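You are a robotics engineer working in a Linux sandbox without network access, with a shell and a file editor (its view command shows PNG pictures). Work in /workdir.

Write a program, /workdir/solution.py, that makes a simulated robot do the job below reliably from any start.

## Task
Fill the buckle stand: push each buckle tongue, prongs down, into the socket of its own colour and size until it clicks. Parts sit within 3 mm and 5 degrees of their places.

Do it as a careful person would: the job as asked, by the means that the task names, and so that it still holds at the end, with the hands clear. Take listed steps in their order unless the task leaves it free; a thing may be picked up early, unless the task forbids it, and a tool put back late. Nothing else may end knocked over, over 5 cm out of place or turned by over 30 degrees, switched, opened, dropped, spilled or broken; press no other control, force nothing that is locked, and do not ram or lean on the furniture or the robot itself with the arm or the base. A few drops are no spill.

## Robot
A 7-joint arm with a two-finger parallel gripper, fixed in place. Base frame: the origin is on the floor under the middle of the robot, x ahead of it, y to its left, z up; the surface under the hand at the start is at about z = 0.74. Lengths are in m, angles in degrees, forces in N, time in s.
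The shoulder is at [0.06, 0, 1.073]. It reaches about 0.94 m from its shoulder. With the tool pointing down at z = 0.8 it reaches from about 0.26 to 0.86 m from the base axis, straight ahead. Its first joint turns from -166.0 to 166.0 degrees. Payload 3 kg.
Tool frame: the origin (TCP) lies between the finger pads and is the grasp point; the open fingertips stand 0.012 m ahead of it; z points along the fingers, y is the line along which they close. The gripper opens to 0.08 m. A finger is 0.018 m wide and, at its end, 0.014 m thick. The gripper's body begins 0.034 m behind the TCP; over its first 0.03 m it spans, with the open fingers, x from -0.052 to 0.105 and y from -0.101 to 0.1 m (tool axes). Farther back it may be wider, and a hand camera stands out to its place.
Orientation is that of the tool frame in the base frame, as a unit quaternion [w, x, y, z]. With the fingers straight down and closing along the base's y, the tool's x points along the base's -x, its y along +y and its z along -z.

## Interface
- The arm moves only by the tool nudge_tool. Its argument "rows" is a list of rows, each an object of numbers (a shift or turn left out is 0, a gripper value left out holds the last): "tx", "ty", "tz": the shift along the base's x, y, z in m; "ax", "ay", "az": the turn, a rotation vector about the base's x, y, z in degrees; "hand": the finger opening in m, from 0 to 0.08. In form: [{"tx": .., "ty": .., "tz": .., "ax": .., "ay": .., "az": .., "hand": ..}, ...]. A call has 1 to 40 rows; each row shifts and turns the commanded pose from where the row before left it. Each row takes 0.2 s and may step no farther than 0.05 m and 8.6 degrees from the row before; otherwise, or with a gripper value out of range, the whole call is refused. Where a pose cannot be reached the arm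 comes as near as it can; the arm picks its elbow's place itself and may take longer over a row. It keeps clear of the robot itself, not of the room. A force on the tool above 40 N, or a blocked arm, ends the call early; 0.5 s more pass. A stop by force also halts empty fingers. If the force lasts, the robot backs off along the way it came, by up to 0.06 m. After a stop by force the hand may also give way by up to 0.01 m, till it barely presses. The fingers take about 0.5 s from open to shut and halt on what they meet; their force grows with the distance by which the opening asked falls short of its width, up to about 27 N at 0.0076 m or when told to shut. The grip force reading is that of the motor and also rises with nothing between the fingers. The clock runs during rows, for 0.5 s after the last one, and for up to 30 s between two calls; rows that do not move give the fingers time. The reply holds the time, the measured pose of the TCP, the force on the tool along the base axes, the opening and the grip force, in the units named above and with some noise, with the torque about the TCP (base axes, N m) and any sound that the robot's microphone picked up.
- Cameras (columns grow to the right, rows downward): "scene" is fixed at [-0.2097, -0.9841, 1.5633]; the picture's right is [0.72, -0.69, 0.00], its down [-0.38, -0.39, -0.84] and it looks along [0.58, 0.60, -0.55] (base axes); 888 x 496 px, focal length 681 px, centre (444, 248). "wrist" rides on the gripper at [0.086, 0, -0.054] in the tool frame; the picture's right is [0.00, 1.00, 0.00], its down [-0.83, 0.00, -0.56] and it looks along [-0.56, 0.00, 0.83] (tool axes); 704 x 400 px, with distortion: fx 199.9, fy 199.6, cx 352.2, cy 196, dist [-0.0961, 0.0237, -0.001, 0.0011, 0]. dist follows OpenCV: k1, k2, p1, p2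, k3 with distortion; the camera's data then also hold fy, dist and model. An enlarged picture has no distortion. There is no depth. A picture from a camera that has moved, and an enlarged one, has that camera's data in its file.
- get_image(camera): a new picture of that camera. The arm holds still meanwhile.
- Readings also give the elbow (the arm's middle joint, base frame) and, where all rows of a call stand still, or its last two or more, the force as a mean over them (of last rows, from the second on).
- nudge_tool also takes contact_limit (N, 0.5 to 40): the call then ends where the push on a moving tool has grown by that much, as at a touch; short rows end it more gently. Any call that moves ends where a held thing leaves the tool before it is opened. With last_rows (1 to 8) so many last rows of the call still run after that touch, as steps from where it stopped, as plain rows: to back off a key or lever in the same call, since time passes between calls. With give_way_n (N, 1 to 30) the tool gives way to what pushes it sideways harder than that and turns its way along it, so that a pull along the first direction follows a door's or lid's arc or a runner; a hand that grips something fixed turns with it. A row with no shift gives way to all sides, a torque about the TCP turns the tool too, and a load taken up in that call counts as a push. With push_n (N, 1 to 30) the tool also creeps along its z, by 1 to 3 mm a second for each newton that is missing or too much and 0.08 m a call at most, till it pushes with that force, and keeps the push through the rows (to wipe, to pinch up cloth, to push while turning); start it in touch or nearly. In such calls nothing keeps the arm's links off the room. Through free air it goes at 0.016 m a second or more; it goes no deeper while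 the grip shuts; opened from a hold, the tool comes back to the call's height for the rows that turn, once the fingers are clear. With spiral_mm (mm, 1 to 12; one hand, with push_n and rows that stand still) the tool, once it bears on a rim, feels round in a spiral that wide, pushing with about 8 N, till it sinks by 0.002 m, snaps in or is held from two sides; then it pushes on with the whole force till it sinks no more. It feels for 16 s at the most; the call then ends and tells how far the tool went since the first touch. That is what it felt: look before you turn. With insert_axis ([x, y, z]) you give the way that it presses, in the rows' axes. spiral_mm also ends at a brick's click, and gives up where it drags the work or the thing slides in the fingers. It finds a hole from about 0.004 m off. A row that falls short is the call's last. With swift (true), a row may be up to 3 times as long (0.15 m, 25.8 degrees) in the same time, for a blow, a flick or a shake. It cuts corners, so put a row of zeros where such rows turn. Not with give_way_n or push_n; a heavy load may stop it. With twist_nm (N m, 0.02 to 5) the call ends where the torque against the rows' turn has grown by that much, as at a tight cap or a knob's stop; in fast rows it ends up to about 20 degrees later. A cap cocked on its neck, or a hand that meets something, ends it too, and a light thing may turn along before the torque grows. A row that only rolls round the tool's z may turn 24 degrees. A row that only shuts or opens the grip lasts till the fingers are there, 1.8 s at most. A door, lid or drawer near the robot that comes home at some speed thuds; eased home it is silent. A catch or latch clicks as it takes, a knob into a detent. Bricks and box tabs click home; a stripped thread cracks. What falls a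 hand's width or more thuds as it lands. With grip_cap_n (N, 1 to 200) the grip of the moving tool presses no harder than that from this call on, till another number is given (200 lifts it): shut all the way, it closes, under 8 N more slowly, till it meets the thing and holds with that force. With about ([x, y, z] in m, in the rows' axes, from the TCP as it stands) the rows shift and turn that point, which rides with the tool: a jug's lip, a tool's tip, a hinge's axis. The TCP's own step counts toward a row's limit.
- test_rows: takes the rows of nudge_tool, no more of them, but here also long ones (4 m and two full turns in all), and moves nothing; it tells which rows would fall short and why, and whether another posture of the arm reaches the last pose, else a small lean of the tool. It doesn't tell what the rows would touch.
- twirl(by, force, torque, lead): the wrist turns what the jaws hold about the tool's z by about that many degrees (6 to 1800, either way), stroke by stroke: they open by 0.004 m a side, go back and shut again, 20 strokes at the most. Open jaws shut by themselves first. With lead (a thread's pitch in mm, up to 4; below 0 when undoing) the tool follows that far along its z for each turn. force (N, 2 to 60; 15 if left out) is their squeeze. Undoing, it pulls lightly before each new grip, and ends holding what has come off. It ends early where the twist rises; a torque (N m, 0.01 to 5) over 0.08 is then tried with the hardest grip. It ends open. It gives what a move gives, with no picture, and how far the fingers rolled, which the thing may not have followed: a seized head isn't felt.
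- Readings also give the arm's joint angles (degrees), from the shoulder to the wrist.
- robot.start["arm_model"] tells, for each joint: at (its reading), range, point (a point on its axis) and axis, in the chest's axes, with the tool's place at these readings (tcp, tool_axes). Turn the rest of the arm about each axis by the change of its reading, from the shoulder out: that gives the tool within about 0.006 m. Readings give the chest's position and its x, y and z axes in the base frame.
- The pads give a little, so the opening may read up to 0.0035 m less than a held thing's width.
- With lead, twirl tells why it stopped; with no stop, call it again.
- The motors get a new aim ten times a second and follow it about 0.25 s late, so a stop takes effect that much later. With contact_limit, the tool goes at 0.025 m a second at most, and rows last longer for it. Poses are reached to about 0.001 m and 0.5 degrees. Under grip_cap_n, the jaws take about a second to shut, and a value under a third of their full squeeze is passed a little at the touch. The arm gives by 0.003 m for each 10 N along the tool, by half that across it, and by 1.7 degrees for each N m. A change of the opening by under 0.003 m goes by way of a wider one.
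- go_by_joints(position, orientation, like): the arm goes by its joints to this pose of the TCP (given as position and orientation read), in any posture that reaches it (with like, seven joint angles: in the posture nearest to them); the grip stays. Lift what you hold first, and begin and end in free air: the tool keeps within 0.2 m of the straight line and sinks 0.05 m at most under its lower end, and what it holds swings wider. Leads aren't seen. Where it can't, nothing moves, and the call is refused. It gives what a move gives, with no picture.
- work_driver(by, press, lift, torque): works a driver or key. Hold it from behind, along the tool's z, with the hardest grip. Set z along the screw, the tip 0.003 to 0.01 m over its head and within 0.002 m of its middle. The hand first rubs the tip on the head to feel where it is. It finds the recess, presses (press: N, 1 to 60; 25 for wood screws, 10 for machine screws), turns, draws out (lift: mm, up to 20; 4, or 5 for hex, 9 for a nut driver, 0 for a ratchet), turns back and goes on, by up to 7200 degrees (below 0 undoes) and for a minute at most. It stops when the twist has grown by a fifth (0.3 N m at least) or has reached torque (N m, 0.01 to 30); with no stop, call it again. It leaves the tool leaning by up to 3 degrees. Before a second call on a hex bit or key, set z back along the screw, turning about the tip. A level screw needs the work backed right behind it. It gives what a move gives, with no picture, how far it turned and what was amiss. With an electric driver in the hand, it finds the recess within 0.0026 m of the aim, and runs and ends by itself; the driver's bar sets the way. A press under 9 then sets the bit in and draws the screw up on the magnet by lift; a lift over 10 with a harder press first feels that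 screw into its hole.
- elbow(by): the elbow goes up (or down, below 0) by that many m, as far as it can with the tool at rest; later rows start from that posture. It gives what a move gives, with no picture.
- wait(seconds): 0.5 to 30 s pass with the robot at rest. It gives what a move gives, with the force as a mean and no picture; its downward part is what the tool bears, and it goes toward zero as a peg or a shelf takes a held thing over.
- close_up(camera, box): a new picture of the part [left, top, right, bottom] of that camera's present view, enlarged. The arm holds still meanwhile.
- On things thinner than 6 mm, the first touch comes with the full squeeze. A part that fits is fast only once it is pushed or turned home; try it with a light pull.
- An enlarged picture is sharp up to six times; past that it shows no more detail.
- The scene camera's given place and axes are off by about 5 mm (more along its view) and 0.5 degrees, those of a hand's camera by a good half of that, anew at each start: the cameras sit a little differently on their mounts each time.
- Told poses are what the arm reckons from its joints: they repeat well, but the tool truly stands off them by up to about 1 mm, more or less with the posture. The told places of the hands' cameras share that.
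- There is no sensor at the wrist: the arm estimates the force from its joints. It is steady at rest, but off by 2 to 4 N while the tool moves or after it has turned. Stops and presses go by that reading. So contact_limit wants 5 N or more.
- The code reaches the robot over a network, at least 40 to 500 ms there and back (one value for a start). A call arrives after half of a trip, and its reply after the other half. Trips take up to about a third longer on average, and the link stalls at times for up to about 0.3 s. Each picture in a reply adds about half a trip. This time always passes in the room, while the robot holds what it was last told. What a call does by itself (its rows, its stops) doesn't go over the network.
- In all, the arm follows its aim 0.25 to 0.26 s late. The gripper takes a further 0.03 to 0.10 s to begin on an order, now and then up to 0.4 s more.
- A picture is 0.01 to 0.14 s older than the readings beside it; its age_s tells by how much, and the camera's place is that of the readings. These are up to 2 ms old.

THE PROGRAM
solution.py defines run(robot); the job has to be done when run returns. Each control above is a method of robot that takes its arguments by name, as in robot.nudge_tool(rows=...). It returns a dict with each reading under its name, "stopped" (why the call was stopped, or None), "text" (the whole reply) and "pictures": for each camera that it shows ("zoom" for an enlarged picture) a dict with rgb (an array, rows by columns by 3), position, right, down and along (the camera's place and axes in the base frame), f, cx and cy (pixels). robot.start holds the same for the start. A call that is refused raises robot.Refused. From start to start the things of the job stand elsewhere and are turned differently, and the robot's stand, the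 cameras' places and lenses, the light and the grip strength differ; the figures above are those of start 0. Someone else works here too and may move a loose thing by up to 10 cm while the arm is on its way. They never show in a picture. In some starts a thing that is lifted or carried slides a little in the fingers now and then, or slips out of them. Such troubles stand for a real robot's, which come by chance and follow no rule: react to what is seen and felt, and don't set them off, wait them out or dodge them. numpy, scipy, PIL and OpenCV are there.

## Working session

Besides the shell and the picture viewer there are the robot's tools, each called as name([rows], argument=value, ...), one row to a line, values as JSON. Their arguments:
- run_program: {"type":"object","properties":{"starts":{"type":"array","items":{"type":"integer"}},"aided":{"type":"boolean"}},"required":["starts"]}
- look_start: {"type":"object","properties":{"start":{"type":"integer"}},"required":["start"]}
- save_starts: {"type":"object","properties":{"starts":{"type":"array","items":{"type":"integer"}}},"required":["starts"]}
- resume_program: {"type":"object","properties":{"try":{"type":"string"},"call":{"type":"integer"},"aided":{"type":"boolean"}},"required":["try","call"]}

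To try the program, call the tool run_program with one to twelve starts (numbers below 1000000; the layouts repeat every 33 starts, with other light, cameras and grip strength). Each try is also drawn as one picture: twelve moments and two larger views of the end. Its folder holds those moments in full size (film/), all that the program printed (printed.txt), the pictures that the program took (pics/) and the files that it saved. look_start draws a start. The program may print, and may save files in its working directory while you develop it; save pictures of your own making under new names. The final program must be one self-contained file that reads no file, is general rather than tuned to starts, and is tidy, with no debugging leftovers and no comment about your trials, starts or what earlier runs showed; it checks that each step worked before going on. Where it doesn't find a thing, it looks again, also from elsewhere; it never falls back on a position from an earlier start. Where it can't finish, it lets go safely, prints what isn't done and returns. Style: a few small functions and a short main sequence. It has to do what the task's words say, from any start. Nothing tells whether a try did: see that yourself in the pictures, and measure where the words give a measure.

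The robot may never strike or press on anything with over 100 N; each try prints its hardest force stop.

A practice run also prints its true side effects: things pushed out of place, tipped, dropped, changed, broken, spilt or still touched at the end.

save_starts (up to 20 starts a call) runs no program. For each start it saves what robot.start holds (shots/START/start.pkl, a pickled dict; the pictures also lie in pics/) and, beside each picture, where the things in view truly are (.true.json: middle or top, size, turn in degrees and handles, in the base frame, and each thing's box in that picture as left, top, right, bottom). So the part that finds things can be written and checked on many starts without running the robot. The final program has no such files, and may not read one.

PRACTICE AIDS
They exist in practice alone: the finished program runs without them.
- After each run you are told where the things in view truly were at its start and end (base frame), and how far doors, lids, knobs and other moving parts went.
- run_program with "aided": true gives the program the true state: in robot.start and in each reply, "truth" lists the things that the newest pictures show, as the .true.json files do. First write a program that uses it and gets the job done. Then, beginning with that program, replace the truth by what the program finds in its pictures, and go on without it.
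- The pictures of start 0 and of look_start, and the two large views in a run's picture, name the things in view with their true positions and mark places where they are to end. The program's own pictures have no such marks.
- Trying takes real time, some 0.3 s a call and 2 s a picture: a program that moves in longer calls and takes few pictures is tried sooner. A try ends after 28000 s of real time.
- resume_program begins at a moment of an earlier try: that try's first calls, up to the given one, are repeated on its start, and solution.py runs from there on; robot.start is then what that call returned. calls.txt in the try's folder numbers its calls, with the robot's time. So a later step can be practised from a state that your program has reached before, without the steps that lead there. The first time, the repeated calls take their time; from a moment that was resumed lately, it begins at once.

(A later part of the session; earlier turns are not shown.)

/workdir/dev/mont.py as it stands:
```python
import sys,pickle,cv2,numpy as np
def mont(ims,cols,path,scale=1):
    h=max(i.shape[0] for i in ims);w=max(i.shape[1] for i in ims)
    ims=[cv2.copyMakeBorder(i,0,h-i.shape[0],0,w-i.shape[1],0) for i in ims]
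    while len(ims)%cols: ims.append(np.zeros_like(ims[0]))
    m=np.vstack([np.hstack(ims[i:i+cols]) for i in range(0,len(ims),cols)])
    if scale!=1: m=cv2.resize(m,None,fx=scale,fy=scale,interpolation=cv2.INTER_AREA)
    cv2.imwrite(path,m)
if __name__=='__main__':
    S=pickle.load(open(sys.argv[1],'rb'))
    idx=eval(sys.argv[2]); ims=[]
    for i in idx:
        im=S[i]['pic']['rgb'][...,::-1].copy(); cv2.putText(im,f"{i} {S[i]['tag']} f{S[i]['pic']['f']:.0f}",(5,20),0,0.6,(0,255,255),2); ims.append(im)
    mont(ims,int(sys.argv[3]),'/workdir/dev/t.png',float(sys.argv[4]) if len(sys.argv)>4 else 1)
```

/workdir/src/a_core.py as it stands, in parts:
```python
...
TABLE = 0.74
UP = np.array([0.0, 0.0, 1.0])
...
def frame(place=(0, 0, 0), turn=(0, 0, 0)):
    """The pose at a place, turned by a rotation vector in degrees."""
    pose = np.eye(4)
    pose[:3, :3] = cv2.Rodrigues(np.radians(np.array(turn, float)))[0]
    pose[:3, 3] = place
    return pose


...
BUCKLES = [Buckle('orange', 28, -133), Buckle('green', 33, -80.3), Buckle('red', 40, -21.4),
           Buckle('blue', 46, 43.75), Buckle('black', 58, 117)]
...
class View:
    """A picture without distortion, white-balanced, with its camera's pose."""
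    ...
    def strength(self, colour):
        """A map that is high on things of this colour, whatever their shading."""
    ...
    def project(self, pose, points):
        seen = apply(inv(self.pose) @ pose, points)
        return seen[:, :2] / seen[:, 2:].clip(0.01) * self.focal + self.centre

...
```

```bash
cd /workdir; cat dev/exp.py; cat dev/showfits.py; cat shots/1/pics/000_scene.true.json
```

```text
exec(open('/workdir/dev/base.py').read().split('class B')[0].replace('def pose','def pose0')) if False else None
import pickle
np.set_printoptions(precision=4,suppress=True,linewidth=200)
class B:
    def __init__(s,robot):
        s.robot=robot; s.r=robot.start; s.shots=[]; s.kin=Kinematics(robot.start)
        s.cam=inv(s.pose())@View(robot.start['pictures']['wrist']).pose
    def pose(s):
        q=s.r['orientation']; T=frame(s.r['position']); T[:3,:3]=Rotation.from_quat([*q[1:],q[0]]).as_matrix(); return T
    def show(s,tag,T=None):
        P=s.pose(); r=s.r
        print(tag,'t',r['clock'],'p',P[:3,3],'' if T is None else f"err {((P-T)[:3,3]*1000).round(1)} {turn_between(T,P).round(2)}",'F',r['contact_force'],'gap',r['finger_gap'],r['grip_force'],r['joint angles'],r['stopped'],[l for l in r['text'].split('\n') if l.split(':')[0] not in('clock','position','orientation','contact_force','torque','finger_gap','grip_force','joint angles','elbow','chest position','chest axes') and 'joints allow' not in l])
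    def move(s,T,step=0.04,**kw):
        P=s.pose(); d=(T-P)[:3,3]; w=turn_between(P,T)
        n=int(max(1,np.ceil(max(norm(d)/step,norm(w)/8))))
        row=dict(zip(['tx','ty','tz','ax','ay','az'],map(float,np.r_[d,w]/n)))
        s.r=s.robot.nudge_tool(rows=[row]*n,**kw); s.show('move',T)
    def rows(s,rows,**kw):
        s.r=s.robot.nudge_tool(rows=rows,**kw); s.show('rows '+str(rows[0]))
    def joints(s,like):
        T=s.kin.forward(like)[0]; q=Rotation.from_matrix(T[:3,:3]).as_quat()
        s.r=s.robot.go_by_joints(position=[float(x) for x in T[:3,3]],orientation=[q[3],q[0],q[1],q[2]],like=[float(x) for x in like])
        s.show('joints '+str(like.round(1)),T)
    def travel(s,q1,n=None):
        q0=np.array(s.r['joint angles']); T0,T1=s.kin.forward(q0)[0],s.kin.forward(q1)[0]
        n=n or int(np.ceil(np.abs(q1-q0).max()/40))
        for t in np.arange(1,n+1)/n:
            s.joints(s.kin.solve(T0+(T1-T0)*t*np.c_[np.zeros((4,3)),np.ones(4)],q0+(q1-q0)*t,stiffness=0))
    def zoom(s,pts,tag):
        w=s.robot.start['pictures']['wrist']
        K=np.array([[w['f'],0,w['cx']],[0,w['fy'],w['cy']],[0,0,1]])
        px=cv2.projectPoints(apply(inv(s.pose()@s.cam),pts),np.zeros(3),np.zeros(3),K,w['dist'])[0][:,0]
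        lo=np.maximum(px.min(0)-12,0);hi=np.minimum(px.max(0)+12,[704,400])
        z=s.robot.close_up(camera='wrist',box=[*map(float,lo),*map(float,hi)])
        pic=z['pictures']['zoom']; s.shots.append(dict(tag=tag,pic=pic,T=s.pose(),truth=z.get('truth'),gap=s.r['finger_gap'],fits=[]))
        return View(pic)
    def fit(s,view,shape,pose,free,reach,name):
        P,sc=fit(view,shape,pose,free,reach); s.shots[-1]['fits'].append((name,P,sc)); pickle.dump(s.shots,open('shots.pkl','wb'))
        D=inv(pose)@P; print('fit',name,'score %.2f'%sc,'moved',(D[:3,3]*1000).round(2),turn_between(np.eye(4),D).round(2)); return P
    def scene(s,p,half):
        cam=s.robot.start['pictures']['scene']; c=np.array(p)-cam['position']
        px=cam['cx']+cam['f']*(c@cam['right'])/(c@cam['along']); py=cam['cy']+cam['f']*(c@cam['down'])/(c@cam['along'])
        h=half*cam['f']/(c@cam['along'])
        z=s.robot.close_up(camera='scene',box=[max(0,px-h),max(0,py-h),min(888,px+h),min(496,py+h)]); s.shots.append(dict(tag='scene',pic=z['pictures']['zoom'],fits=[],truth=z.get('truth'))); pickle.dump(s.shots,open('shots.pkl','wb'))
def lying(b,t):
    a=np.radians(t['yaw']+90);u=np.array([np.cos(a),np.sin(a),0]); T=frame(np.array(t['centre'])-u*(b.prong-b.body)/2); T[2,3]=TABLE+b.thick/2
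    T[:3,:3]=np.c_[np.cross(UP,-u),UP,-u]; return T
def grasp(b,al):
    s,c=np.sin(np.radians(al)),np.cos(np.radians(al)); z=np.array([0,-c,-s]);x=np.array([0,s,-c])
    G=frame([0,0.012*c+0.009*s+0.0015-b.thick/2,0.012*s+0.009*c+0.002]); G[:3,:3]=np.c_[x,np.cross(z,x),z]; return G
def run(robot):
    B_=B(robot); r=B_; T={t['name'].split()[0]:t for t in robot.start['truth']}
    S=frame([*T['buckle']['centre'][:2],TABLE],[0,0,T['buckle']['yaw']]); flip=frame(turn=[0,0,180 if S[:3,1]@S[:3,3]>0 else 0])
    filled=[]
    for b in [BUCKLES[4],BUCKLES[0]]:
        L=lying(b,T[b.colour]); G=grasp(b,45); pre=raised(L@G,0.05)
        q=min([q for q in r.kin.postures(pre)],key=lambda q:abs(q[2])+0.2*abs(q[4]-120))
        r.travel(r.kin.solve(raised(pre,0.08),q)); r.move(pre)
        v=r.zoom(apply(L,b.tongue.corners),'pre'); L=r.fit(v,b.tongue,L,[5,3,5,.3,5,.3],20,b.colour); L[2,3]=TABLE+b.thick/2
        r.rows([dict(hand=b.width+0.02)])
        r.move(raised(L@G,0.02)); r.move(L@G,step=0.005,contact_limit=8)
        r.rows([dict(hand=0)])
        H=inv(r.pose())@L
        v=r.zoom(apply(L,b.tongue.corners),'gripped'); H=inv(r.pose())@r.fit(v,b.tongue,L,[5,5,5,5,3,3],20,b.colour)
        r.move(raised(r.pose(),0.10))
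        v=r.zoom(apply(r.pose()@H,b.tongue.corners),'lifted'); H=inv(r.pose())@r.fit(v,b.tongue,r.pose()@H,[5,5,5,5,3,3],12,b.colour)
        seat=S@frame(b.mouth)@flip
        hover=raised(seat,b.prong+0.012)@inv(H)
        q=min(r.kin.postures(hover),key=lambda q:np.abs(q-r.r['joint angles']).sum())
        print("postures",np.round(r.kin.postures(hover))); r.travel(r.kin.solve(frame(seat[:3,1]*0.08)@hover,q,stiffness=0)); r.joints(q)
        for k in range(2):
            v=r.zoom(apply(r.pose()@H,b.tongue.corners),'hover'); H=inv(r.pose())@r.fit(v,b.tongue,r.pose()@H,[5,5,5,5,3,3],12,b.colour)
            v=r.zoom(apply(S,box((-90,90),(-30,30),(20,80))+b.mouth*[1,0,0]),'stand'); S=r.fit(v,stand_shape(filled),S,[5,5,5,.4,.4,2],16,'stand')
            seat=S@frame(b.mouth)@flip
            r.move(raised(seat,b.prong+0.008)@inv(H))
        r.scene(seat[:3,3],0.06)
        r.rows([dict(tz=-0.003)]*4,contact_limit=8)
        for k in range(30):
            r.rows([dict(tz=-0.002)])
            d=(inv(seat)@r.pose()@H)[:3,3]*1000; print('   shoulder',d.round(1),'F',seat[:3,:3].T@r.r['contact_force'])
            if r.r['contact_force'][2]>30 or r.r['stopped'] or d[2]<-2: break
        v=r.zoom(apply(r.pose()@H,b.tongue.corners),'pushed'); r.scene(seat[:3,3],0.06)
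        r.move(raised(r.pose(),0.003)); r.rows([dict(tz=0.001)]*5,contact_limit=8)
        r.rows([dict(hand=b.width+0.008)]); r.move(frame(-r.pose()[:3,2]*0.05)@r.pose()); filled.append(b)
        v=r.zoom(apply(seat,b.tongue.corners),'done'); r.move(frame(seat[:3,1]*0.05+UP*0.05)@r.pose())
import sys,pickle; sys.path.insert(0,'/workdir/dev')
exec(open('/workdir/src/a_core.py').read())
from mont import mont
def drawfit(v,shape,pose,im,sc):
    ids,px,n,off,w=v.edges(shape,pose,2.5)
    for p,o,ww in zip(px*sc-.5,off,w):
        cv2.circle(im,(int(p[0]*8),int(p[1]*8)),8,(0,255,255) if ww>.2 and abs(o)<1 else ((255,0,255) if ww>.2 else (255,255,255)),-1,cv2.LINE_AA,3)
if __name__=='__main__':
    S=pickle.load(open(sys.argv[1],'rb')); ims=[]; sc=float(sys.argv[4]) if len(sys.argv)>4 else 1
    print([(i,s['tag']) for i,s in enumerate(S)])
    for i in eval(sys.argv[2]):
        s=S[i]; v=View(s['pic']); im=cv2.resize(s['pic']['rgb'][...,::-1],None,fx=sc,fy=sc,interpolation=cv2.INTER_CUBIC)
        for name,P,score in s['fits']:
            drawfit(v,stand_shape() if name=='stand' else [b for b in BUCKLES if b.colour==name][0].tongue,P,im,sc)
        cv2.putText(im,f"{i} {s['tag']} f{s['pic']['f']:.0f}",(5,20),0,0.6,(0,255,255),2); ims.append(im[:int(400*sc),:int(704*sc)] if s['tag']!='scene' else cv2.resize(im,(int(704*sc),int(400*sc))))
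    mont(ims,int(sys.argv[3]),'/workdir/dev/t.png')
{"time_s": 0.0, "things": [{"name": "buckle stand", "centre": [0.66, 0.377, 0.781], "size": [0.33, 0.08, 0.082], "yaw": 130.0, "tilt": 0, "foot_top_z": [0.74, 0.822], "box": [440, 183, 590, 354]}, {"name": "orange buckle tongue", "centre": [0.923, 0.132, 0.746], "size": [0.028, 0.012, 0.047], "yaw": -18.0, "tilt": 90, "foot_top_z": [0.74, 0.752], "box": [661, 413, 688, 450]}, {"name": "green buckle tongue", "centre": [0.458, 0.386, 0.746], "size": [0.033, 0.013, 0.05], "yaw": -37.0, "tilt": 90, "foot_top_z": [0.74, 0.753], "box": [376, 237, 408, 264]}, {"name": "red buckle tongue", "centre": [0.791, 0.123, 0.747], "size": [0.04, 0.014, 0.054], "yaw": -32.0, "tilt": 90, "foot_top_z": [0.74, 0.754], "box": [559, 401, 601, 445]}, {"name": "blue buckle tongue", "centre": [0.484, 0.535, 0.747], "size": [0.046, 0.014, 0.058], "yaw": -52.0, "tilt": 90, "foot_top_z": [0.74, 0.754], "box": [405, 177, 442, 205]}, {"name": "black buckle tongue", "centre": [0.58, 0.239, 0.748], "size": [0.058, 0.016, 0.065], "yaw": -21.0, "tilt": 90, "foot_top_z": [0.74, 0.756], "box": [423, 308, 472, 357]}]}
```

View /workdir/dev/sheet0.png

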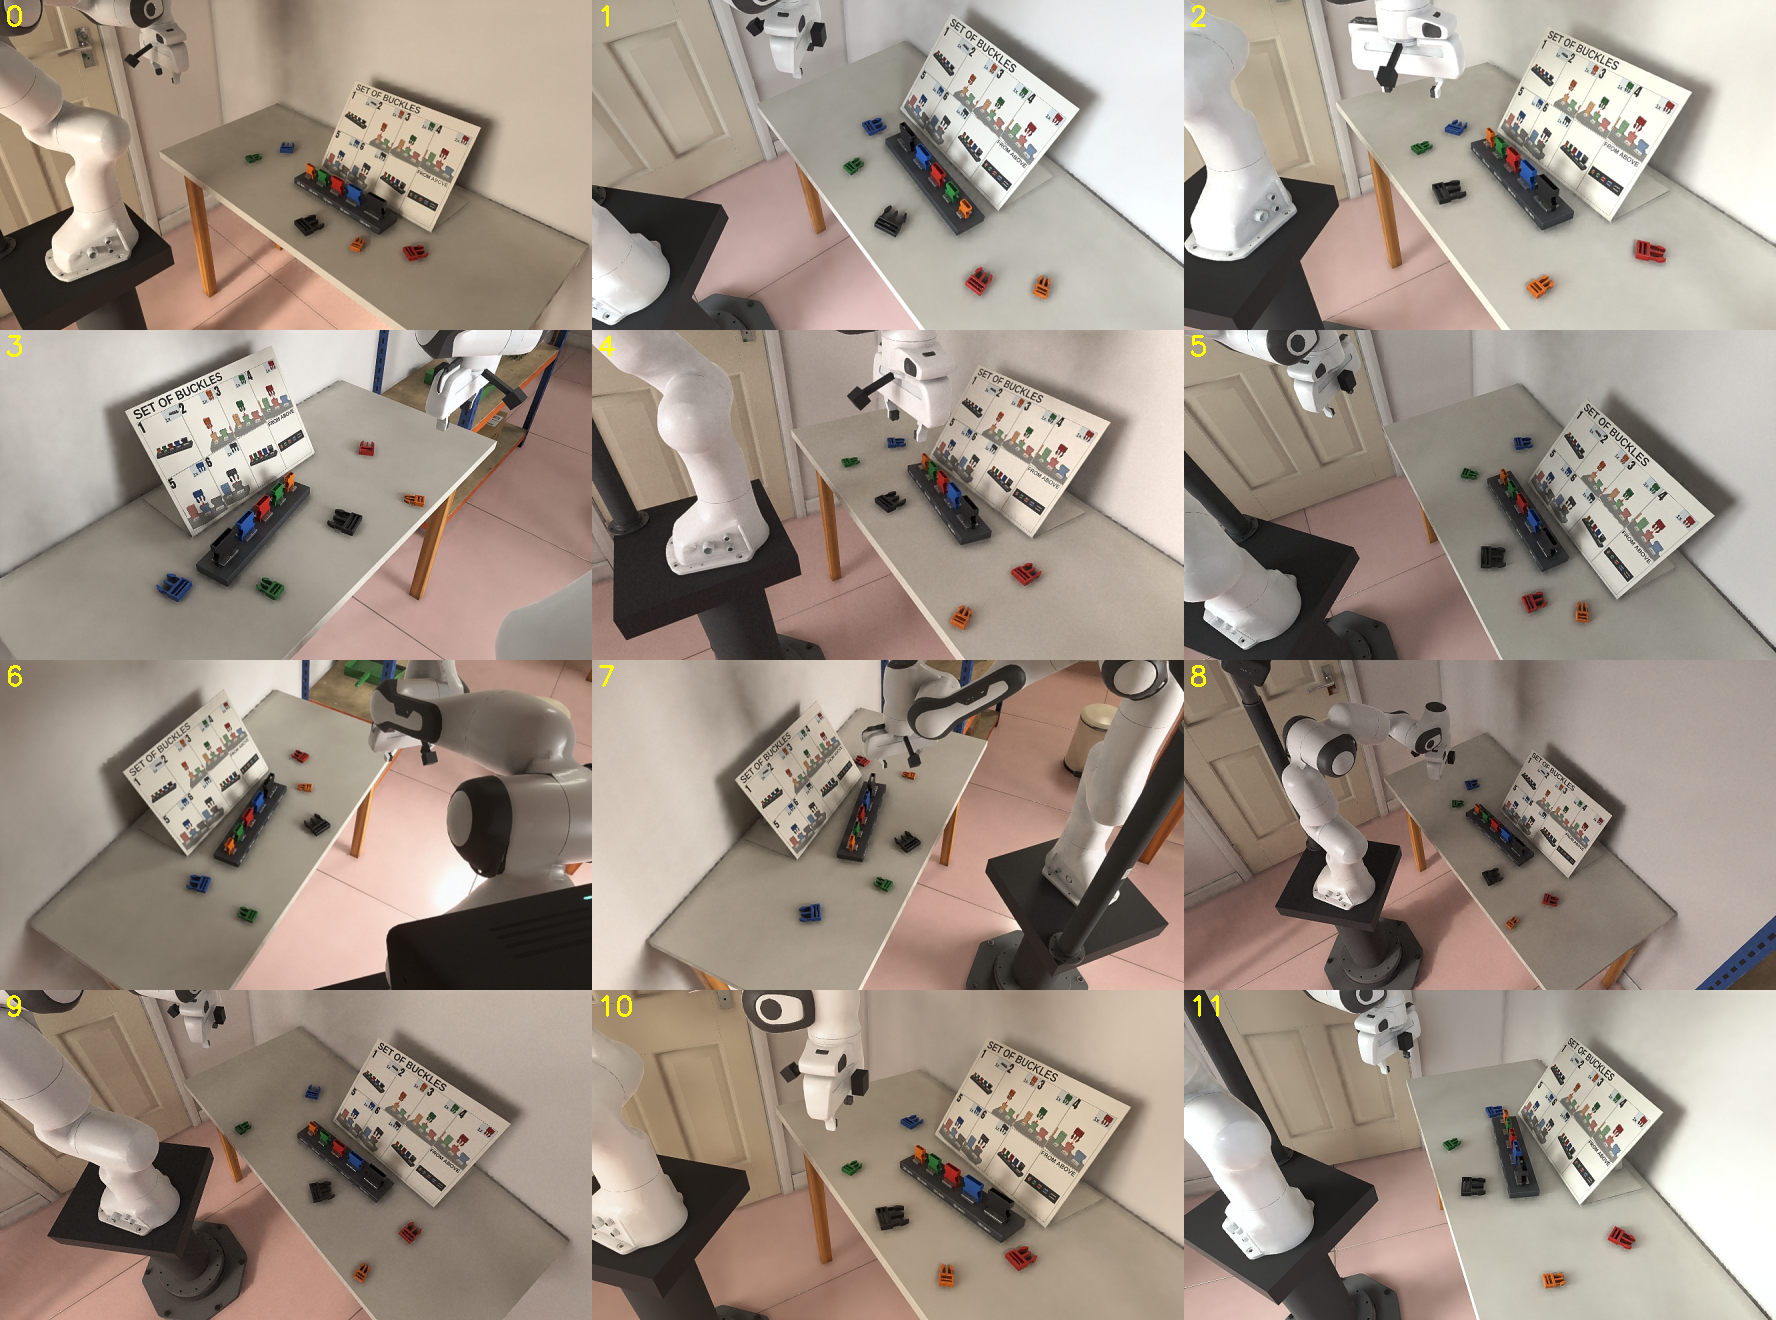

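```bash
cd /workdir; cat runs/008_start1/printed.txt | cut -c1-260 | head -70; cat dev/leaf.py; cat dev/plotlay.py; cat dev/mont.py
```

```text
joints [ 39.8   0.7  -0.7 131.8  29.5  50.3  53.6] t 1.6 p [0.4248 0.3629 0.988 ] err [-0.3  0.1  0.1] [-0.06  0.14 -0.12] F [-2.1, -1.2, 1.1] gap 0.0801 0.1 [47.0, 0.8, -7.9, 131.7, 29.6, 50.4, 53.7] None []
joints [ 25.9   6.2   0.9 135.6  59.6  41.2  51. ] t 3.3 p [0.4985 0.29   0.9375] err [ 0.1 -0.2  0.4] [ 0.17 -0.1   0.17] F [-0.1, -1.7, 2.0] gap 0.0801 0.0 [26.7, 6.2, 0.1, 135.6, 59.9, 41.4, 50.7] None []
joints [ 14.4  15.4   4.9 132.6  90.6  31.6  48.5] t 5.3 p [0.5719 0.2177 0.8861] err [ 0.2 -0.  -0.2] [ 0.06 -0.18 -0.06] F [-1.0, -2.1, 0.1] gap 0.0801 0.0 [16.1, 15.4, 3.1, 132.6, 91.2, 32.0, 48.1] None []
move t 6.6 p [0.5718 0.2176 0.8071] err [-0.  -0.2  0.8] [-0.11  0.08  0.22] F [-1.0, -2.6, 0.3] gap 0.0801 0.0 [13.5, 27.1, 5.5, 127.9, 100.4, 31.6, 35.3] None []
fit black score 0.75 moved [ 0.87 -3.64 -0.83] [-0.02  0.26  0.03]
rows {'hand': 0.078} t 8.3 p [0.5716 0.2178 0.8065]  F [-0.6, -2.2, 2.3] gap 0.0801 0.0 [13.5, 27.2, 5.5, 127.9, 100.4, 31.5, 35.5] None ['mean force: [-0.37, -2.09, 2.29]']
move t 9.4 p [0.5733 0.2181 0.7765] err [ 0.3 -0.1  0.1] [-0.05  0.12 -0.13] F [-0.8, -1.1, 2.8] gap 0.0801 0.0 [13.4, 32.0, 5.5, 125.3, 103.4, 31.8, 31.3] None []
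move t 11.3 p [0.5725 0.2182 0.757 ] err [-0.5 -0.   0.6] [-0.07  0.16 -0.19] F [0.0, 0.0, -0.9] gap 0.0801 0.0 [13.3, 34.9, 5.4, 123.8, 105.3, 32.1, 28.7] None []
rows {'hand': 0} t 13.1 p [0.5727 0.2183 0.7572]  F [-0.5, -1.4, 2.2] gap 0.0575 32.9 [13.3, 35.0, 5.4, 123.7, 105.3, 32.1, 28.3] None ['mean force: [-0.7, -0.67, 1.48]']
fit black score 0.73 moved [-0.09 -3.46 -0.14] [ 0.07 -0.19  0.08]
move t 15.2 p [0.5716 0.2185 0.8556] err [-1.1  0.2 -1.6] [-0.15  0.21 -0.01] F [0.7, -0.2, -0.7] gap 0.0575 32.8 [13.3, 19.9, 6.1, 130.9, 94.1, 31.2, 43.4] None []
fit black score 0.91 moved [ 0.45  1.01 -0.22] [-0.18  0.15 -0.28]
postures [[  51.   35.  -14.  120.  -16.  -20.   20.]
 [  22.   39.   32.  114.   50.  -25.  -57.]
 [  55.   37.   -8.   97.  140.   -3. -131.]
 [  67.   41.  -38.  114.  -50.  -25.   62.]
 [  73.   39.  -27.  103.  122.    5. -103.]
 [  15.   37.   22.  103. -122.    5.  107.]]
joints [ 29.4  18.8   2.9 131.6  56.7  14.5  35.7] t 17.7 p [0.5532 0.2815 0.8672] err [ 0.3 -0.  -0.1] [ 0.11 -0.2  -0.24] F [0.7, 0.3, -1.2] gap 0.0575 33.0 [27.4, 18.9, 5.1, 131.8, 55.9, 13.7, 36.3] None []
joints [ 42.8  20.   -3.4 136.1  19.1  -3.5  28.1] t 19.7 p [0.5337 0.344  0.8786] err [-0.2 -0.2 -0.2] [-0.04 -0.22  0.07] F [1.1, 1.5, -2.5] gap 0.0575 32.9 [42.7, 20.1, -3.4, 136.3, 18.1, -3.9, 28.8] None []
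joints [ 51.7  25.  -14.  135.7 -17.8 -21.5  20.4] t 21.5 p [0.5152 0.4068 0.8902] err [ 0.3 -0.2  0. ] [ 0.   -0.21  0.2 ] F [-0.7, 4.9, -2.2] gap 0.0575 33.5 [49.3, 24.7, -10.7, 136.0, -13.7, -21.4, 15.9] None []
joints [ 51.2  34.8 -13.5 120.4 -16.3 -20.4  20.4] t 23.0 p [0.5757 0.4584 0.8903] err [-0.3  0.1  0.1] [-0.14  0.08  0.18] F [0.5, 2.9, -2.7] gap 0.0575 33.0 [52.7, 35.1, -16.0, 120.0, -20.5, -20.4, 24.9] None []
fit black score 0.93 moved [-2.1   0.16 -1.53] [-0.17  0.47 -0.36]
fit stand score 0.74 moved [-3.62 -1.31 -2.28] [-0.26  0.34 -0.68]
move t 25.4 p [0.5794 0.459  0.8849] err [ 0.7 -0.2  0.2] [ 0.13 -0.08 -0.09] F [0.3, 3.8, -0.9] gap 0.0575 32.7 [52.8, 36.3, -16.1, 119.2, -19.7, -21.1, 25.1] None []
fit black score 0.92 moved [ 0.39  0.03 -0.  ] [ 0.2  -0.15  0.22]
fit stand score 0.68 moved [-0.18  0.21  0.4 ] [ 0.    0.13 -0.1 ]
move t 27.8 p [0.5792 0.4586 0.8845] err [ 0.3 -0.5 -0.3] [-0.03 -0.06 -0.16] F [0.8, 4.9, -3.2] gap 0.0575 32.6 [54.5, 36.5, -17.6, 119.4, -18.3, -21.2, 24.8] None []
rows {'tz': -0.003} t 30.0 p [0.5788 0.4592 0.8726]  F [-2.9, 1.4, -0.4] gap 0.0575 33.4 [54.4, 38.3, -17.5, 118.8, -17.9, -22.4, 24.7] None []
rows {'tz': -0.002} t 31.1 p [0.5787 0.4592 0.8707]  F [-2.0, 2.4, -0.6] gap 0.0575 32.6 [54.4, 38.5, -17.5, 118.7, -17.8, -22.6, 24.7] None []
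   shoulder [-0.1 -0.1 32.3] F [ 3.1287  0.0346 -0.5747]
rows {'tz': -0.002} t 32.1 p [0.5784 0.4594 0.8682]  F [-3.4, 1.9, -0.8] gap 0.0575 33.5 [54.5, 38.9, -17.5, 118.6, -17.6, -22.9, 24.6] None []
   shoulder [ 0.3 -0.  29.8] F [ 3.6281  1.4363 -0.7644]
rows {'tz': -0.002} t 33.2 p [0.5786 0.4593 0.8668]  F [-2.4, 1.7, -2.3] gap 0.0575 33.0 [54.5, 39.1, -17.5, 118.5, -17.5, -22.9, 24.6] None []
   shoulder [ 0.1 -0.1 28.4] F [ 2.8529  0.7948 -2.2736]
rows {'tz': -0.002} t 34.3 p [0.5787 0.4594 0.8645]  F [-1.8, 1.7, -0.4] gap 0.0575 33.6 [54.5, 39.5, -17.5, 118.4, -17.4, -23.1, 24.6] None []
   shoulder [ 0.2 -0.2 26.1] F [ 2.4583  0.3214 -0.3788]
rows {'tz': -0.002} t 35.4 p [0.5787 0.4594 0.8628]  F [-1.3, 0.2, -0.8] gap 0.0575 32.9 [54.5, 39.8, -17.6, 118.3, -17.3, -23.3, 24.6] None []
   shoulder [ 0.2 -0.2 24.4] F [ 0.9833  0.8843 -0.7882]
rows {'tz': -0.002} t 36.4 p [0.5788 0.4594 0.8607]  F [-1.9, 2.1, -0.3] gap 0.0575 32.9 [54.6, 40.1, -17.6, 118.2, -17.2, -23.5, 24.6] None []
   shoulder [ 0.1 -0.3 22.3] F [ 2.8306  0.1455 -0.2766]
rows {'tz': -0.002} t 37.5 p [0.5789 0.4594 0.8587]  F [-2.0, 1.4, -0.4] gap 0.0575 33.3 [54.6, 40.4, -17.6, 118.0, -17.1, -23.7, 24.6] None []
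   shoulder [ 0.1 -0.4 20.3] F [ 2.3523  0.666  -0.3781]
rows {'tz': -0.002} t 38.5 p [0.5786 0.4593 0.8565]  F [-2.7, 0.8, -0.6] gap 0.0575 33.2 [54.6, 40.7, -17.6, 117.9, -17.0, -23.8, 24.5] None []
   shoulder [ 0.2 -0.1 18.1] F [ 2.3317  1.5886 -0.5741]
rows {'tz': -0.002} t 39.6 p [0.5789 0.4595 0.8546]  F [-2.2, 2.0, 0.7] gap 0.0575 32.6 [54.6, 41.0, -17.6, 117.8, -16.8, -24.0, 24.5] None []
   shoulder [ 0.2 -0.4 16.2] F [2.9348 0.4366 0.7256]
rows {'tz': -0.002} t 40.6 p [0.5786 0.4594 0.8525]  F [-2.3, 1.9, -1.7] gap 0.0575 32.8 [54.6, 41.3, -17.6, 117.7, -16.7, -24.2, 24.5] None []
   shoulder [ 0.3 -0.1 14.1] F [ 2.9398  0.5881 -1.6738]
rows {'tz': -0.002} t 41.7 p [0.5789 0.4592 0.8502]  F [-2.1, 1.2, -0.2] gap 0.0575 32.4 [54.7, 41.6, -17.6, 117.5, -16.6, -24.4, 24.5] None []
   shoulder [-0.  -0.2 11.8] F [ 2.259   0.869  -0.1779]
rows {'tz': -0.002} t 42.8 p [0.579  0.4594 0.8491]  F [-3.2, 1.4, 0.0] gap 0.0575 33.1 [54.7, 41.8, -17.6, 117.5, -16.5, -24.5, 24.5] None []
   shoulder [ 0.  -0.4 10.7] F [3.1078 1.5939 0.0322]
rows {'tz': -0.002} t 43.8 p [0.5788 0.4595 0.8466]  F [-2.1, -0.2, -0.4] gap 0.0575 32.8 [54.7, 42.2, -17.6, 117.3, -16.4, -24.7, 24.5] None []
   shoulder [ 0.3 -0.3  8.2] F [ 1.176   1.7552 -0.3827]
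rows {'tz': -0.002} t 44.8 p [0.5791 0.4595 0.8447]  F [-1.9, 0.9, -1.0] gap 0.0575 32.9 [54.7, 42.5, -17.6, 117.2, -16.3, -24.8, 24.4] None []
   shoulder [ 0.1 -0.5  6.3] F [ 1.9066  0.9074 -0.9806]
rows {'tz': -0.002} t 45.8 p [0.5789 0.4593 0.8427]  F [-2.4, 1.1, -0.1] gap 0.0575 33.1 [54.7, 42.8, -17.6, 117.1, -16.2, -25.0, 24.4] None []
   shoulder [ 0.1 -0.2  4.3] F [ 2.3704  1.1642 -0.0757]
rows {'tz': -0.002} t 46.8 p [0.579  0.4593 0.8405]  F [-1.7, 0.1, -0.9] gap 0.0575 33.0 [54.7, 43.1, -17.6, 116.9, -16.1, -25.2, 24.4] None []
   shoulder [ 0.  -0.3  2.1] F [ 1.1595  1.2578 -0.8851]
rows {'tz': -0.002} t 47.9 p [0.5791 0.4595 0.8399]  F [-0.8, 0.6, 2.5] gap 0.0575 32.7 [54.7, 43.3, -17.6, 116.9, -16.0, -25.3, 24.4] None []
   shoulder [ 0.2 -0.5  1.5] F [0.9505 0.2292 2.5088]
rows {'tz': -0.002} t 48.9 p [0.5786 0.4596 0.8388]  F [-0.3, 1.0, 4.7] gap 0.0575 32.8 [54.7, 43.4, -17.5, 116.8, -15.9, -25.5, 24.4] None ['heard: snap']
   shoulder [ 0.6 -0.2  0.4] F [ 0.9266 -0.421   4.7058]
rows {'tz': -0.002} t 50.0 p [0.5786 0.4596 0.8388]  F [-2.7, -0.7, 7.4] gap 0.0575 33.0 [54.6, 43.4, -17.5, 116.8, -16.0, -25.5, 24.4] None []
   shoulder [ 0.6 -0.2  0.4] F [1.1053 2.5011 7.4204]
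rows {'tz': -0.002} t 51.1 p [0.5786 0.4596 0.8388]  F [-3.5, -1.6, 10.8] gap 0.0575 32.9 [54.6, 43.4, -17.5, 116.8, -15.9, -25.5, 24.4] None []
   shoulder [ 0.6 -0.2  0.4] F [ 0.8865  3.6746 10.8241]
rows {'tz': -0.002} t 52.2 p [0.5787 0.4596 0.8388]  F [-3.6, -1.5, 14.6] gap 0.0575 33.1 [54.6, 43.5, -17.5, 116.8, -15.8, -25.7, 24.4] None []
import json,numpy as np,pickle,cv2,sys
sys.path.insert(0,'dev')
from mont import mont
c=json.load(open('runs/004_start1/pics/001_zoom.json'))
a=np.radians(-47+90);u=np.array([np.cos(a),np.sin(a),0]);v=np.array([-u[1],u[0],0]);o=np.array([0.757,0.529,0.74])
def back(px,z):
    d=np.array(c['along'])+np.array(c['right'])*(px[0]-c['cx'])/c['f']+np.array(c['down'])*(px[1]-c['cy'])/c['f']
    p=np.array(c['position'])+d*(z-c['position'][2])/d[2]-o
    return np.round([p@u,p@v,p[2]],4)
for n,px,z in [('tl',(354,17),1.005),('tr',(662,246),1.005),('bl',(233,246),.742),('br',(470,490),.742),('foot',(598,408),.742),('tabback',(246,82),.74),('tabback',(755,494),.74)]: print(n,back(px,z))
ims=[]
for i in [2,4,7,14,25,1]:
    s=pickle.load(open(f'shots/{i}/start.pkl','rb'))
    t={x['name'].split()[0]:x for f in('scene','wrist') for x in json.load(open(f'shots/{i}/pics/000_{f}.true.json'))['things']}
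    l=t.get('leaflet',dict(centre=[0.757,0.529,0.873],yaw=-47))
    a=np.radians(l['yaw']+90);u=np.array([np.cos(a),np.sin(a),0]);v=np.array([-u[1],u[0],0]);o=np.array(l['centre']);o[2]=.74
    pic=s['pictures']['scene']
    X,Y=np.meshgrid(np.arange(-450,450)*.002,np.arange(-150,300)*.002)
    P=o-X[...,None]*v-Y[...,None]*u-pic['position']; z=P@pic['along']
    im=cv2.remap(pic['rgb'][...,::-1],(pic['cx']+pic['f']*(P@pic['right'])/z).astype('f4'),(pic['cy']+pic['f']*(P@pic['down'])/z).astype('f4'),1)
    for k in range(0,900,50): cv2.line(im,(k,0),(k,450),(255,255,0) if k!=450 else (0,0,255));cv2.line(im,(0,k),(900,k),(255,255,0) if k!=150 else (0,0,255))
    ims.append(im); print(i,'robot in leaflet frame',(-o@u).round(2),(-o@v).round(2))
mont(ims,2,'dev/t.png')
import json,numpy as np,cv2
S=1600
im=np.full((800,1700,3),255,np.uint8)
def P(v,u): return (int(850-v*S),int(450-u*S))
col=dict(orange=(0,128,255),green=(0,160,0),red=(0,0,220),blue=(255,0,0),black=(0,0,0))
cv2.rectangle(im,P(.165,.04),P(-.165,-.04),(80,80,80),2)
for i in range(33):
    t={x['name'].split()[0]:x for f in('scene','wrist') for x in json.load(open(f'shots/{i}/pics/000_{f}.true.json'))['things']}
    c=np.array(t['buckle']['centre'][:2]); yaw=np.radians(t['buckle']['yaw']+90)
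    if np.cos(yaw-np.arctan2(c[1],c[0]))<0: yaw+=np.pi
    u=np.array([np.cos(yaw),np.sin(yaw)]);v=np.array([-u[1],u[0]])
    for k,x in t.items():
        p=np.array(x['centre'][:2])-c; a=np.radians(x['yaw']+90); d=np.array([np.cos(a),np.sin(a)])
        if k in col:
            cv2.arrowedLine(im,P((p-d*.025)@v,(p-d*.025)@u),P((p+d*.025)@v,(p+d*.025)@u),col[k],2); cv2.putText(im,str(i),P((p-d*.03)@v,(p-d*.03)@u),0,.4,col[k])
        if k=='leaflet':
            n=np.array([-d[1],d[0]]); a=p-d*.0965+n*.21;b=p-d*.0965-n*.21
            cv2.line(im,P(a@v,a@u),P(b@v,b@u),(150,150,150),2)
cv2.imwrite('dev/t.png',im)
import sys,pickle,cv2,numpy as np
def mont(ims,cols,path,scale=1):
    h=max(i.shape[0] for i in ims);w=max(i.shape[1] for i in ims)
    ims=[cv2.copyMakeBorder(i,0,h-i.shape[0],0,w-i.shape[1],0) for i in ims]
    while len(ims)%cols: ims.append(np.zeros_like(ims[0]))
    m=np.vstack([np.hstack(ims[i:i+cols]) for i in range(0,len(ims),cols)])
    if scale!=1: m=cv2.resize(m,None,fx=scale,fy=scale,interpolation=cv2.INTER_AREA)
    cv2.imwrite(path,m)
if __name__=='__main__':
    S=pickle.load(open(sys.argv[1],'rb'))
    idx=eval(sys.argv[2]); ims=[]
    for i in idx:
        im=S[i]['pic']['rgb'][...,::-1].copy(); cv2.putText(im,f"{i} {S[i]['tag']} f{S[i]['pic']['f']:.0f}",(5,20),0,0.6,(0,255,255),2); ims.append(im)
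    mont(ims,int(sys.argv[3]),'/workdir/dev/t.png',float(sys.argv[4]) if len(sys.argv)>4 else 1)
```

```bash
cd /workdir; cat > dev/common.py <<'EOF'
import sys,pickle,json,time,glob,os
sys.path.insert(0,'/workdir/dev')
for _f in sorted(glob.glob('/workdir/src/[a-z]_*.py')): exec(compile(open(_f).read(),_f,'exec'))
from mont import mont
np.set_printoptions(precision=3,suppress=True,linewidth=200)
def load(i):
    s=pickle.load(open(f'/workdir/shots/{i}/start.pkl','rb'))
    t={x['name'].split()[0]:x for f in('scene','wrist') for x in json.load(open(f'/workdir/shots/{i}/pics/000_{f}.true.json'))['things']}
    return s,t
def true_stand(t): return frame([*t['buckle']['centre'][:2],TABLE],[0,0,t['buckle']['yaw']])
def true_tongue(b,t):
    a=np.radians(t['yaw']+90);u=np.array([np.cos(a),np.sin(a),0]); T=frame(np.array(t['centre'])-u*(b.prong-b.body)/2); T[2,3]=TABLE+b.thick/2
    T[:3,:3]=np.c_[np.cross(UP,-u),UP,-u]; return T
EOF
cat > dev/t1.py <<'EOF'
exec(open('/workdir/dev/common.py').read())
for i in range(33):
    s,t=load(i); v=View(s['pictures']['scene']); S=true_stand(t)
    out=[]
    for b in BUCKLES:
        if b.colour not in t: out.append('   -   '); continue
        p=v.project(np.eye(4),[t[b.colour]['centre']])[0].astype(int)
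        w=v.strength(b.colour)[max(0,p[1]-14):p[1]+15,max(0,p[0]-14):p[0]+15]
        q=v.project(S,[b.mouth-UP*.012])[0].astype(int)
        w2=v.strength(b.colour)[q[1]-10:q[1]+11,q[0]-10:q[0]+11]
        out.append('%s %.2f/%.2f s%.2f'%(b.colour[:3],np.percentile(w,95),np.percentile(w,15),np.percentile(w2,95)))
    print(i,*out)
s,t=load(3);v=View(s['pictures']['scene'])
mont([cv2.cvtColor((v.strength(b.colour)*300+(0 if b.colour!='black' else -30)).clip(0,255).astype('u1'),8) for b in BUCKLES]+[(v.rgb[...,::-1]*300).clip(0,255).astype('u1')],2,'dev/t.png')
EOF
python dev/t1.py
```

```text
0 ora 0.48/0.04 s0.56 gre 0.16/0.00 s0.28 red 0.43/0.04 s0.54 blu 0.31/-0.03 s0.43 bla 0.83/0.42 s0.90
1 ora 0.48/0.02 s0.56 gre 0.20/0.00 s0.30 red 0.39/0.04 s0.52 blu 0.29/-0.02 s0.44 bla 0.74/0.40 s0.88
2 ora 0.48/0.03 s0.51 gre 0.20/0.00 s0.27 red 0.43/0.15 s0.50 blu 0.30/-0.02 s0.40 bla 0.75/0.39 s0.88
3 ora 0.48/0.03 s0.54 gre 0.18/0.01 s0.30 red 0.44/0.01 s0.54 blu 0.27/0.00 s0.43 bla 0.79/0.43 s0.94
4 ora 0.50/0.04 s0.46 gre 0.20/0.00 s0.24 red 0.45/0.02 s0.50 blu 0.28/-0.02 s0.42 bla 0.78/0.36 s0.88
5 ora 0.45/0.03 s0.45 gre 0.18/0.00 s0.23 red 0.37/0.07 s0.46 blu 0.27/-0.02 s0.40 bla 0.78/0.60 s0.93
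6 ora 0.45/0.02 s0.59 gre 0.20/0.00 s0.29 red 0.41/0.00 s0.53 blu 0.29/0.01 s0.44 bla 0.72/0.30 s0.76
7 ora 0.43/0.02 s0.49 gre 0.19/0.01 s0.23 red 0.35/-0.00 s0.40 blu 0.30/0.01 s0.31 bla 0.78/0.37 s0.78
8 ora 0.39/0.05 s0.44 gre 0.12/0.00 s0.21 red 0.34/0.02 s0.47 blu 0.22/-0.03 s0.38 bla 0.74/0.28 s0.92
9 ora 0.41/0.03 s0.53 gre 0.16/0.00 s0.27 red 0.37/0.02 s0.53 blu 0.29/-0.03 s0.42 bla 0.74/0.41 s0.94
10 ora 0.51/0.07 s0.56 gre 0.23/0.01 s0.29 red 0.46/0.17 s0.53 blu 0.31/-0.03 s0.42 bla 0.76/0.56 s0.88
11 ora 0.48/0.01 s0.41 gre 0.19/0.00 s0.20 red 0.46/0.02 s0.41 blu 0.30/-0.01 s0.33 bla 0.78/0.29 s0.83
12 ora 0.50/0.05 s0.61 gre 0.20/0.01 s0.30 red 0.43/0.07 s0.56 blu 0.28/-0.03 s0.42 bla 0.76/0.51 s0.93
13 ora 0.44/0.03 s0.57 gre 0.18/0.00 s0.28 red 0.40/0.02 s0.53 blu 0.24/-0.03 s0.41 bla 0.76/0.28 s0.83
14 ora 0.51/0.03 s0.57 gre 0.21/0.03 s0.29 red 0.30/-0.00 s0.52 blu 0.34/0.02 s0.44 bla 0.86/0.53 s0.74
15 ora 0.42/0.03 s0.50 gre 0.18/0.01 s0.27 red 0.39/0.03 s0.50 blu 0.26/-0.03 s0.41 bla 0.77/0.29 s0.94
16 ora 0.48/0.04 s0.57 gre 0.20/-0.00 s0.30 red 0.45/0.18 s0.56 blu 0.33/-0.02 s0.45 bla 0.85/0.44 s0.91
17 ora 0.44/0.03 s0.48 gre 0.17/0.00 s0.25 red 0.39/0.03 s0.48 blu 0.27/-0.02 s0.41 bla 0.80/0.36 s0.93
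18 ora 0.49/0.06 s0.55 gre 0.20/0.01 s0.28 red 0.43/0.22 s0.52 blu 0.30/-0.02 s0.42 bla 0.77/0.44 s0.91
19 ora 0.50/0.07 s0.54 gre 0.21/0.01 s0.29 red 0.44/0.08 s0.54 blu 0.30/-0.02 s0.44 bla 0.85/0.44 s0.92
20 ora 0.46/0.03 s0.49 gre 0.20/0.00 s0.23 red 0.38/0.01 s0.45 blu 0.30/-0.02 s0.37 bla 0.77/0.33 s0.94
21 ora 0.45/0.04 s0.52 gre 0.19/0.01 s0.28 red 0.39/0.02 s0.52 blu 0.35/-0.02 s0.43 bla 0.79/0.31 s0.94
22 ora 0.46/0.01 s0.56 gre 0.18/0.02 s0.28 red 0.42/0.00 s0.52 blu 0.30/0.10 s0.41 bla 0.86/0.40 s0.78
23 ora 0.49/0.04 s0.48 gre 0.19/0.00 s0.25 red 0.40/0.02 s0.47 blu 0.29/-0.03 s0.39 bla 0.74/0.37 s0.88
24 ora 0.47/0.02 s0.49 gre 0.19/0.00 s0.24 red 0.42/0.02 s0.48 blu 0.32/-0.02 s0.40 bla 0.77/0.31 s0.90
25 ora 0.45/-0.00 s0.57 gre 0.22/0.04 s0.30 red 0.43/-0.00 s0.54 blu 0.32/0.11 s0.43 bla 0.79/0.52 s0.74
26 ora 0.44/0.02 s0.54 gre 0.18/0.00 s0.27 red 0.38/0.01 s0.50 blu 0.26/-0.03 s0.40 bla 0.74/0.30 s0.83
27 ora 0.48/0.01 s0.54 gre 0.21/0.01 s0.26 red 0.44/0.00 s0.47 blu 0.28/-0.02 s0.37 bla 0.71/0.28 s0.71
28 ora 0.53/0.03 s0.42 gre 0.20/0.00 s0.22 red 0.48/0.07 s0.49 blu 0.33/-0.02 s0.42 bla 0.86/0.56 s0.86
29 ora 0.44/0.04 s0.56 gre 0.19/-0.02 s0.29 red 0.40/0.02 s0.55 blu 0.31/-0.03 s0.44 bla 0.83/0.32 s0.91
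30 ora 0.48/0.04 s0.59 gre 0.20/0.01 s0.30 red 0.39/0.00 s0.55 blu 0.28/0.04 s0.43 bla 0.80/0.38 s0.93
31 ora 0.50/0.04 s0.57 gre 0.20/0.01 s0.29 red 0.41/0.09 s0.53 blu 0.30/-0.03 s0.43 bla 0.82/0.31 s0.80
32 ora 0.43/-0.00 s0.55 gre 0.19/0.07 s0.31 red 0.38/-0.01 s0.51 blu 0.33/0.04 s0.44 bla 0.86/0.59 s0.77
```

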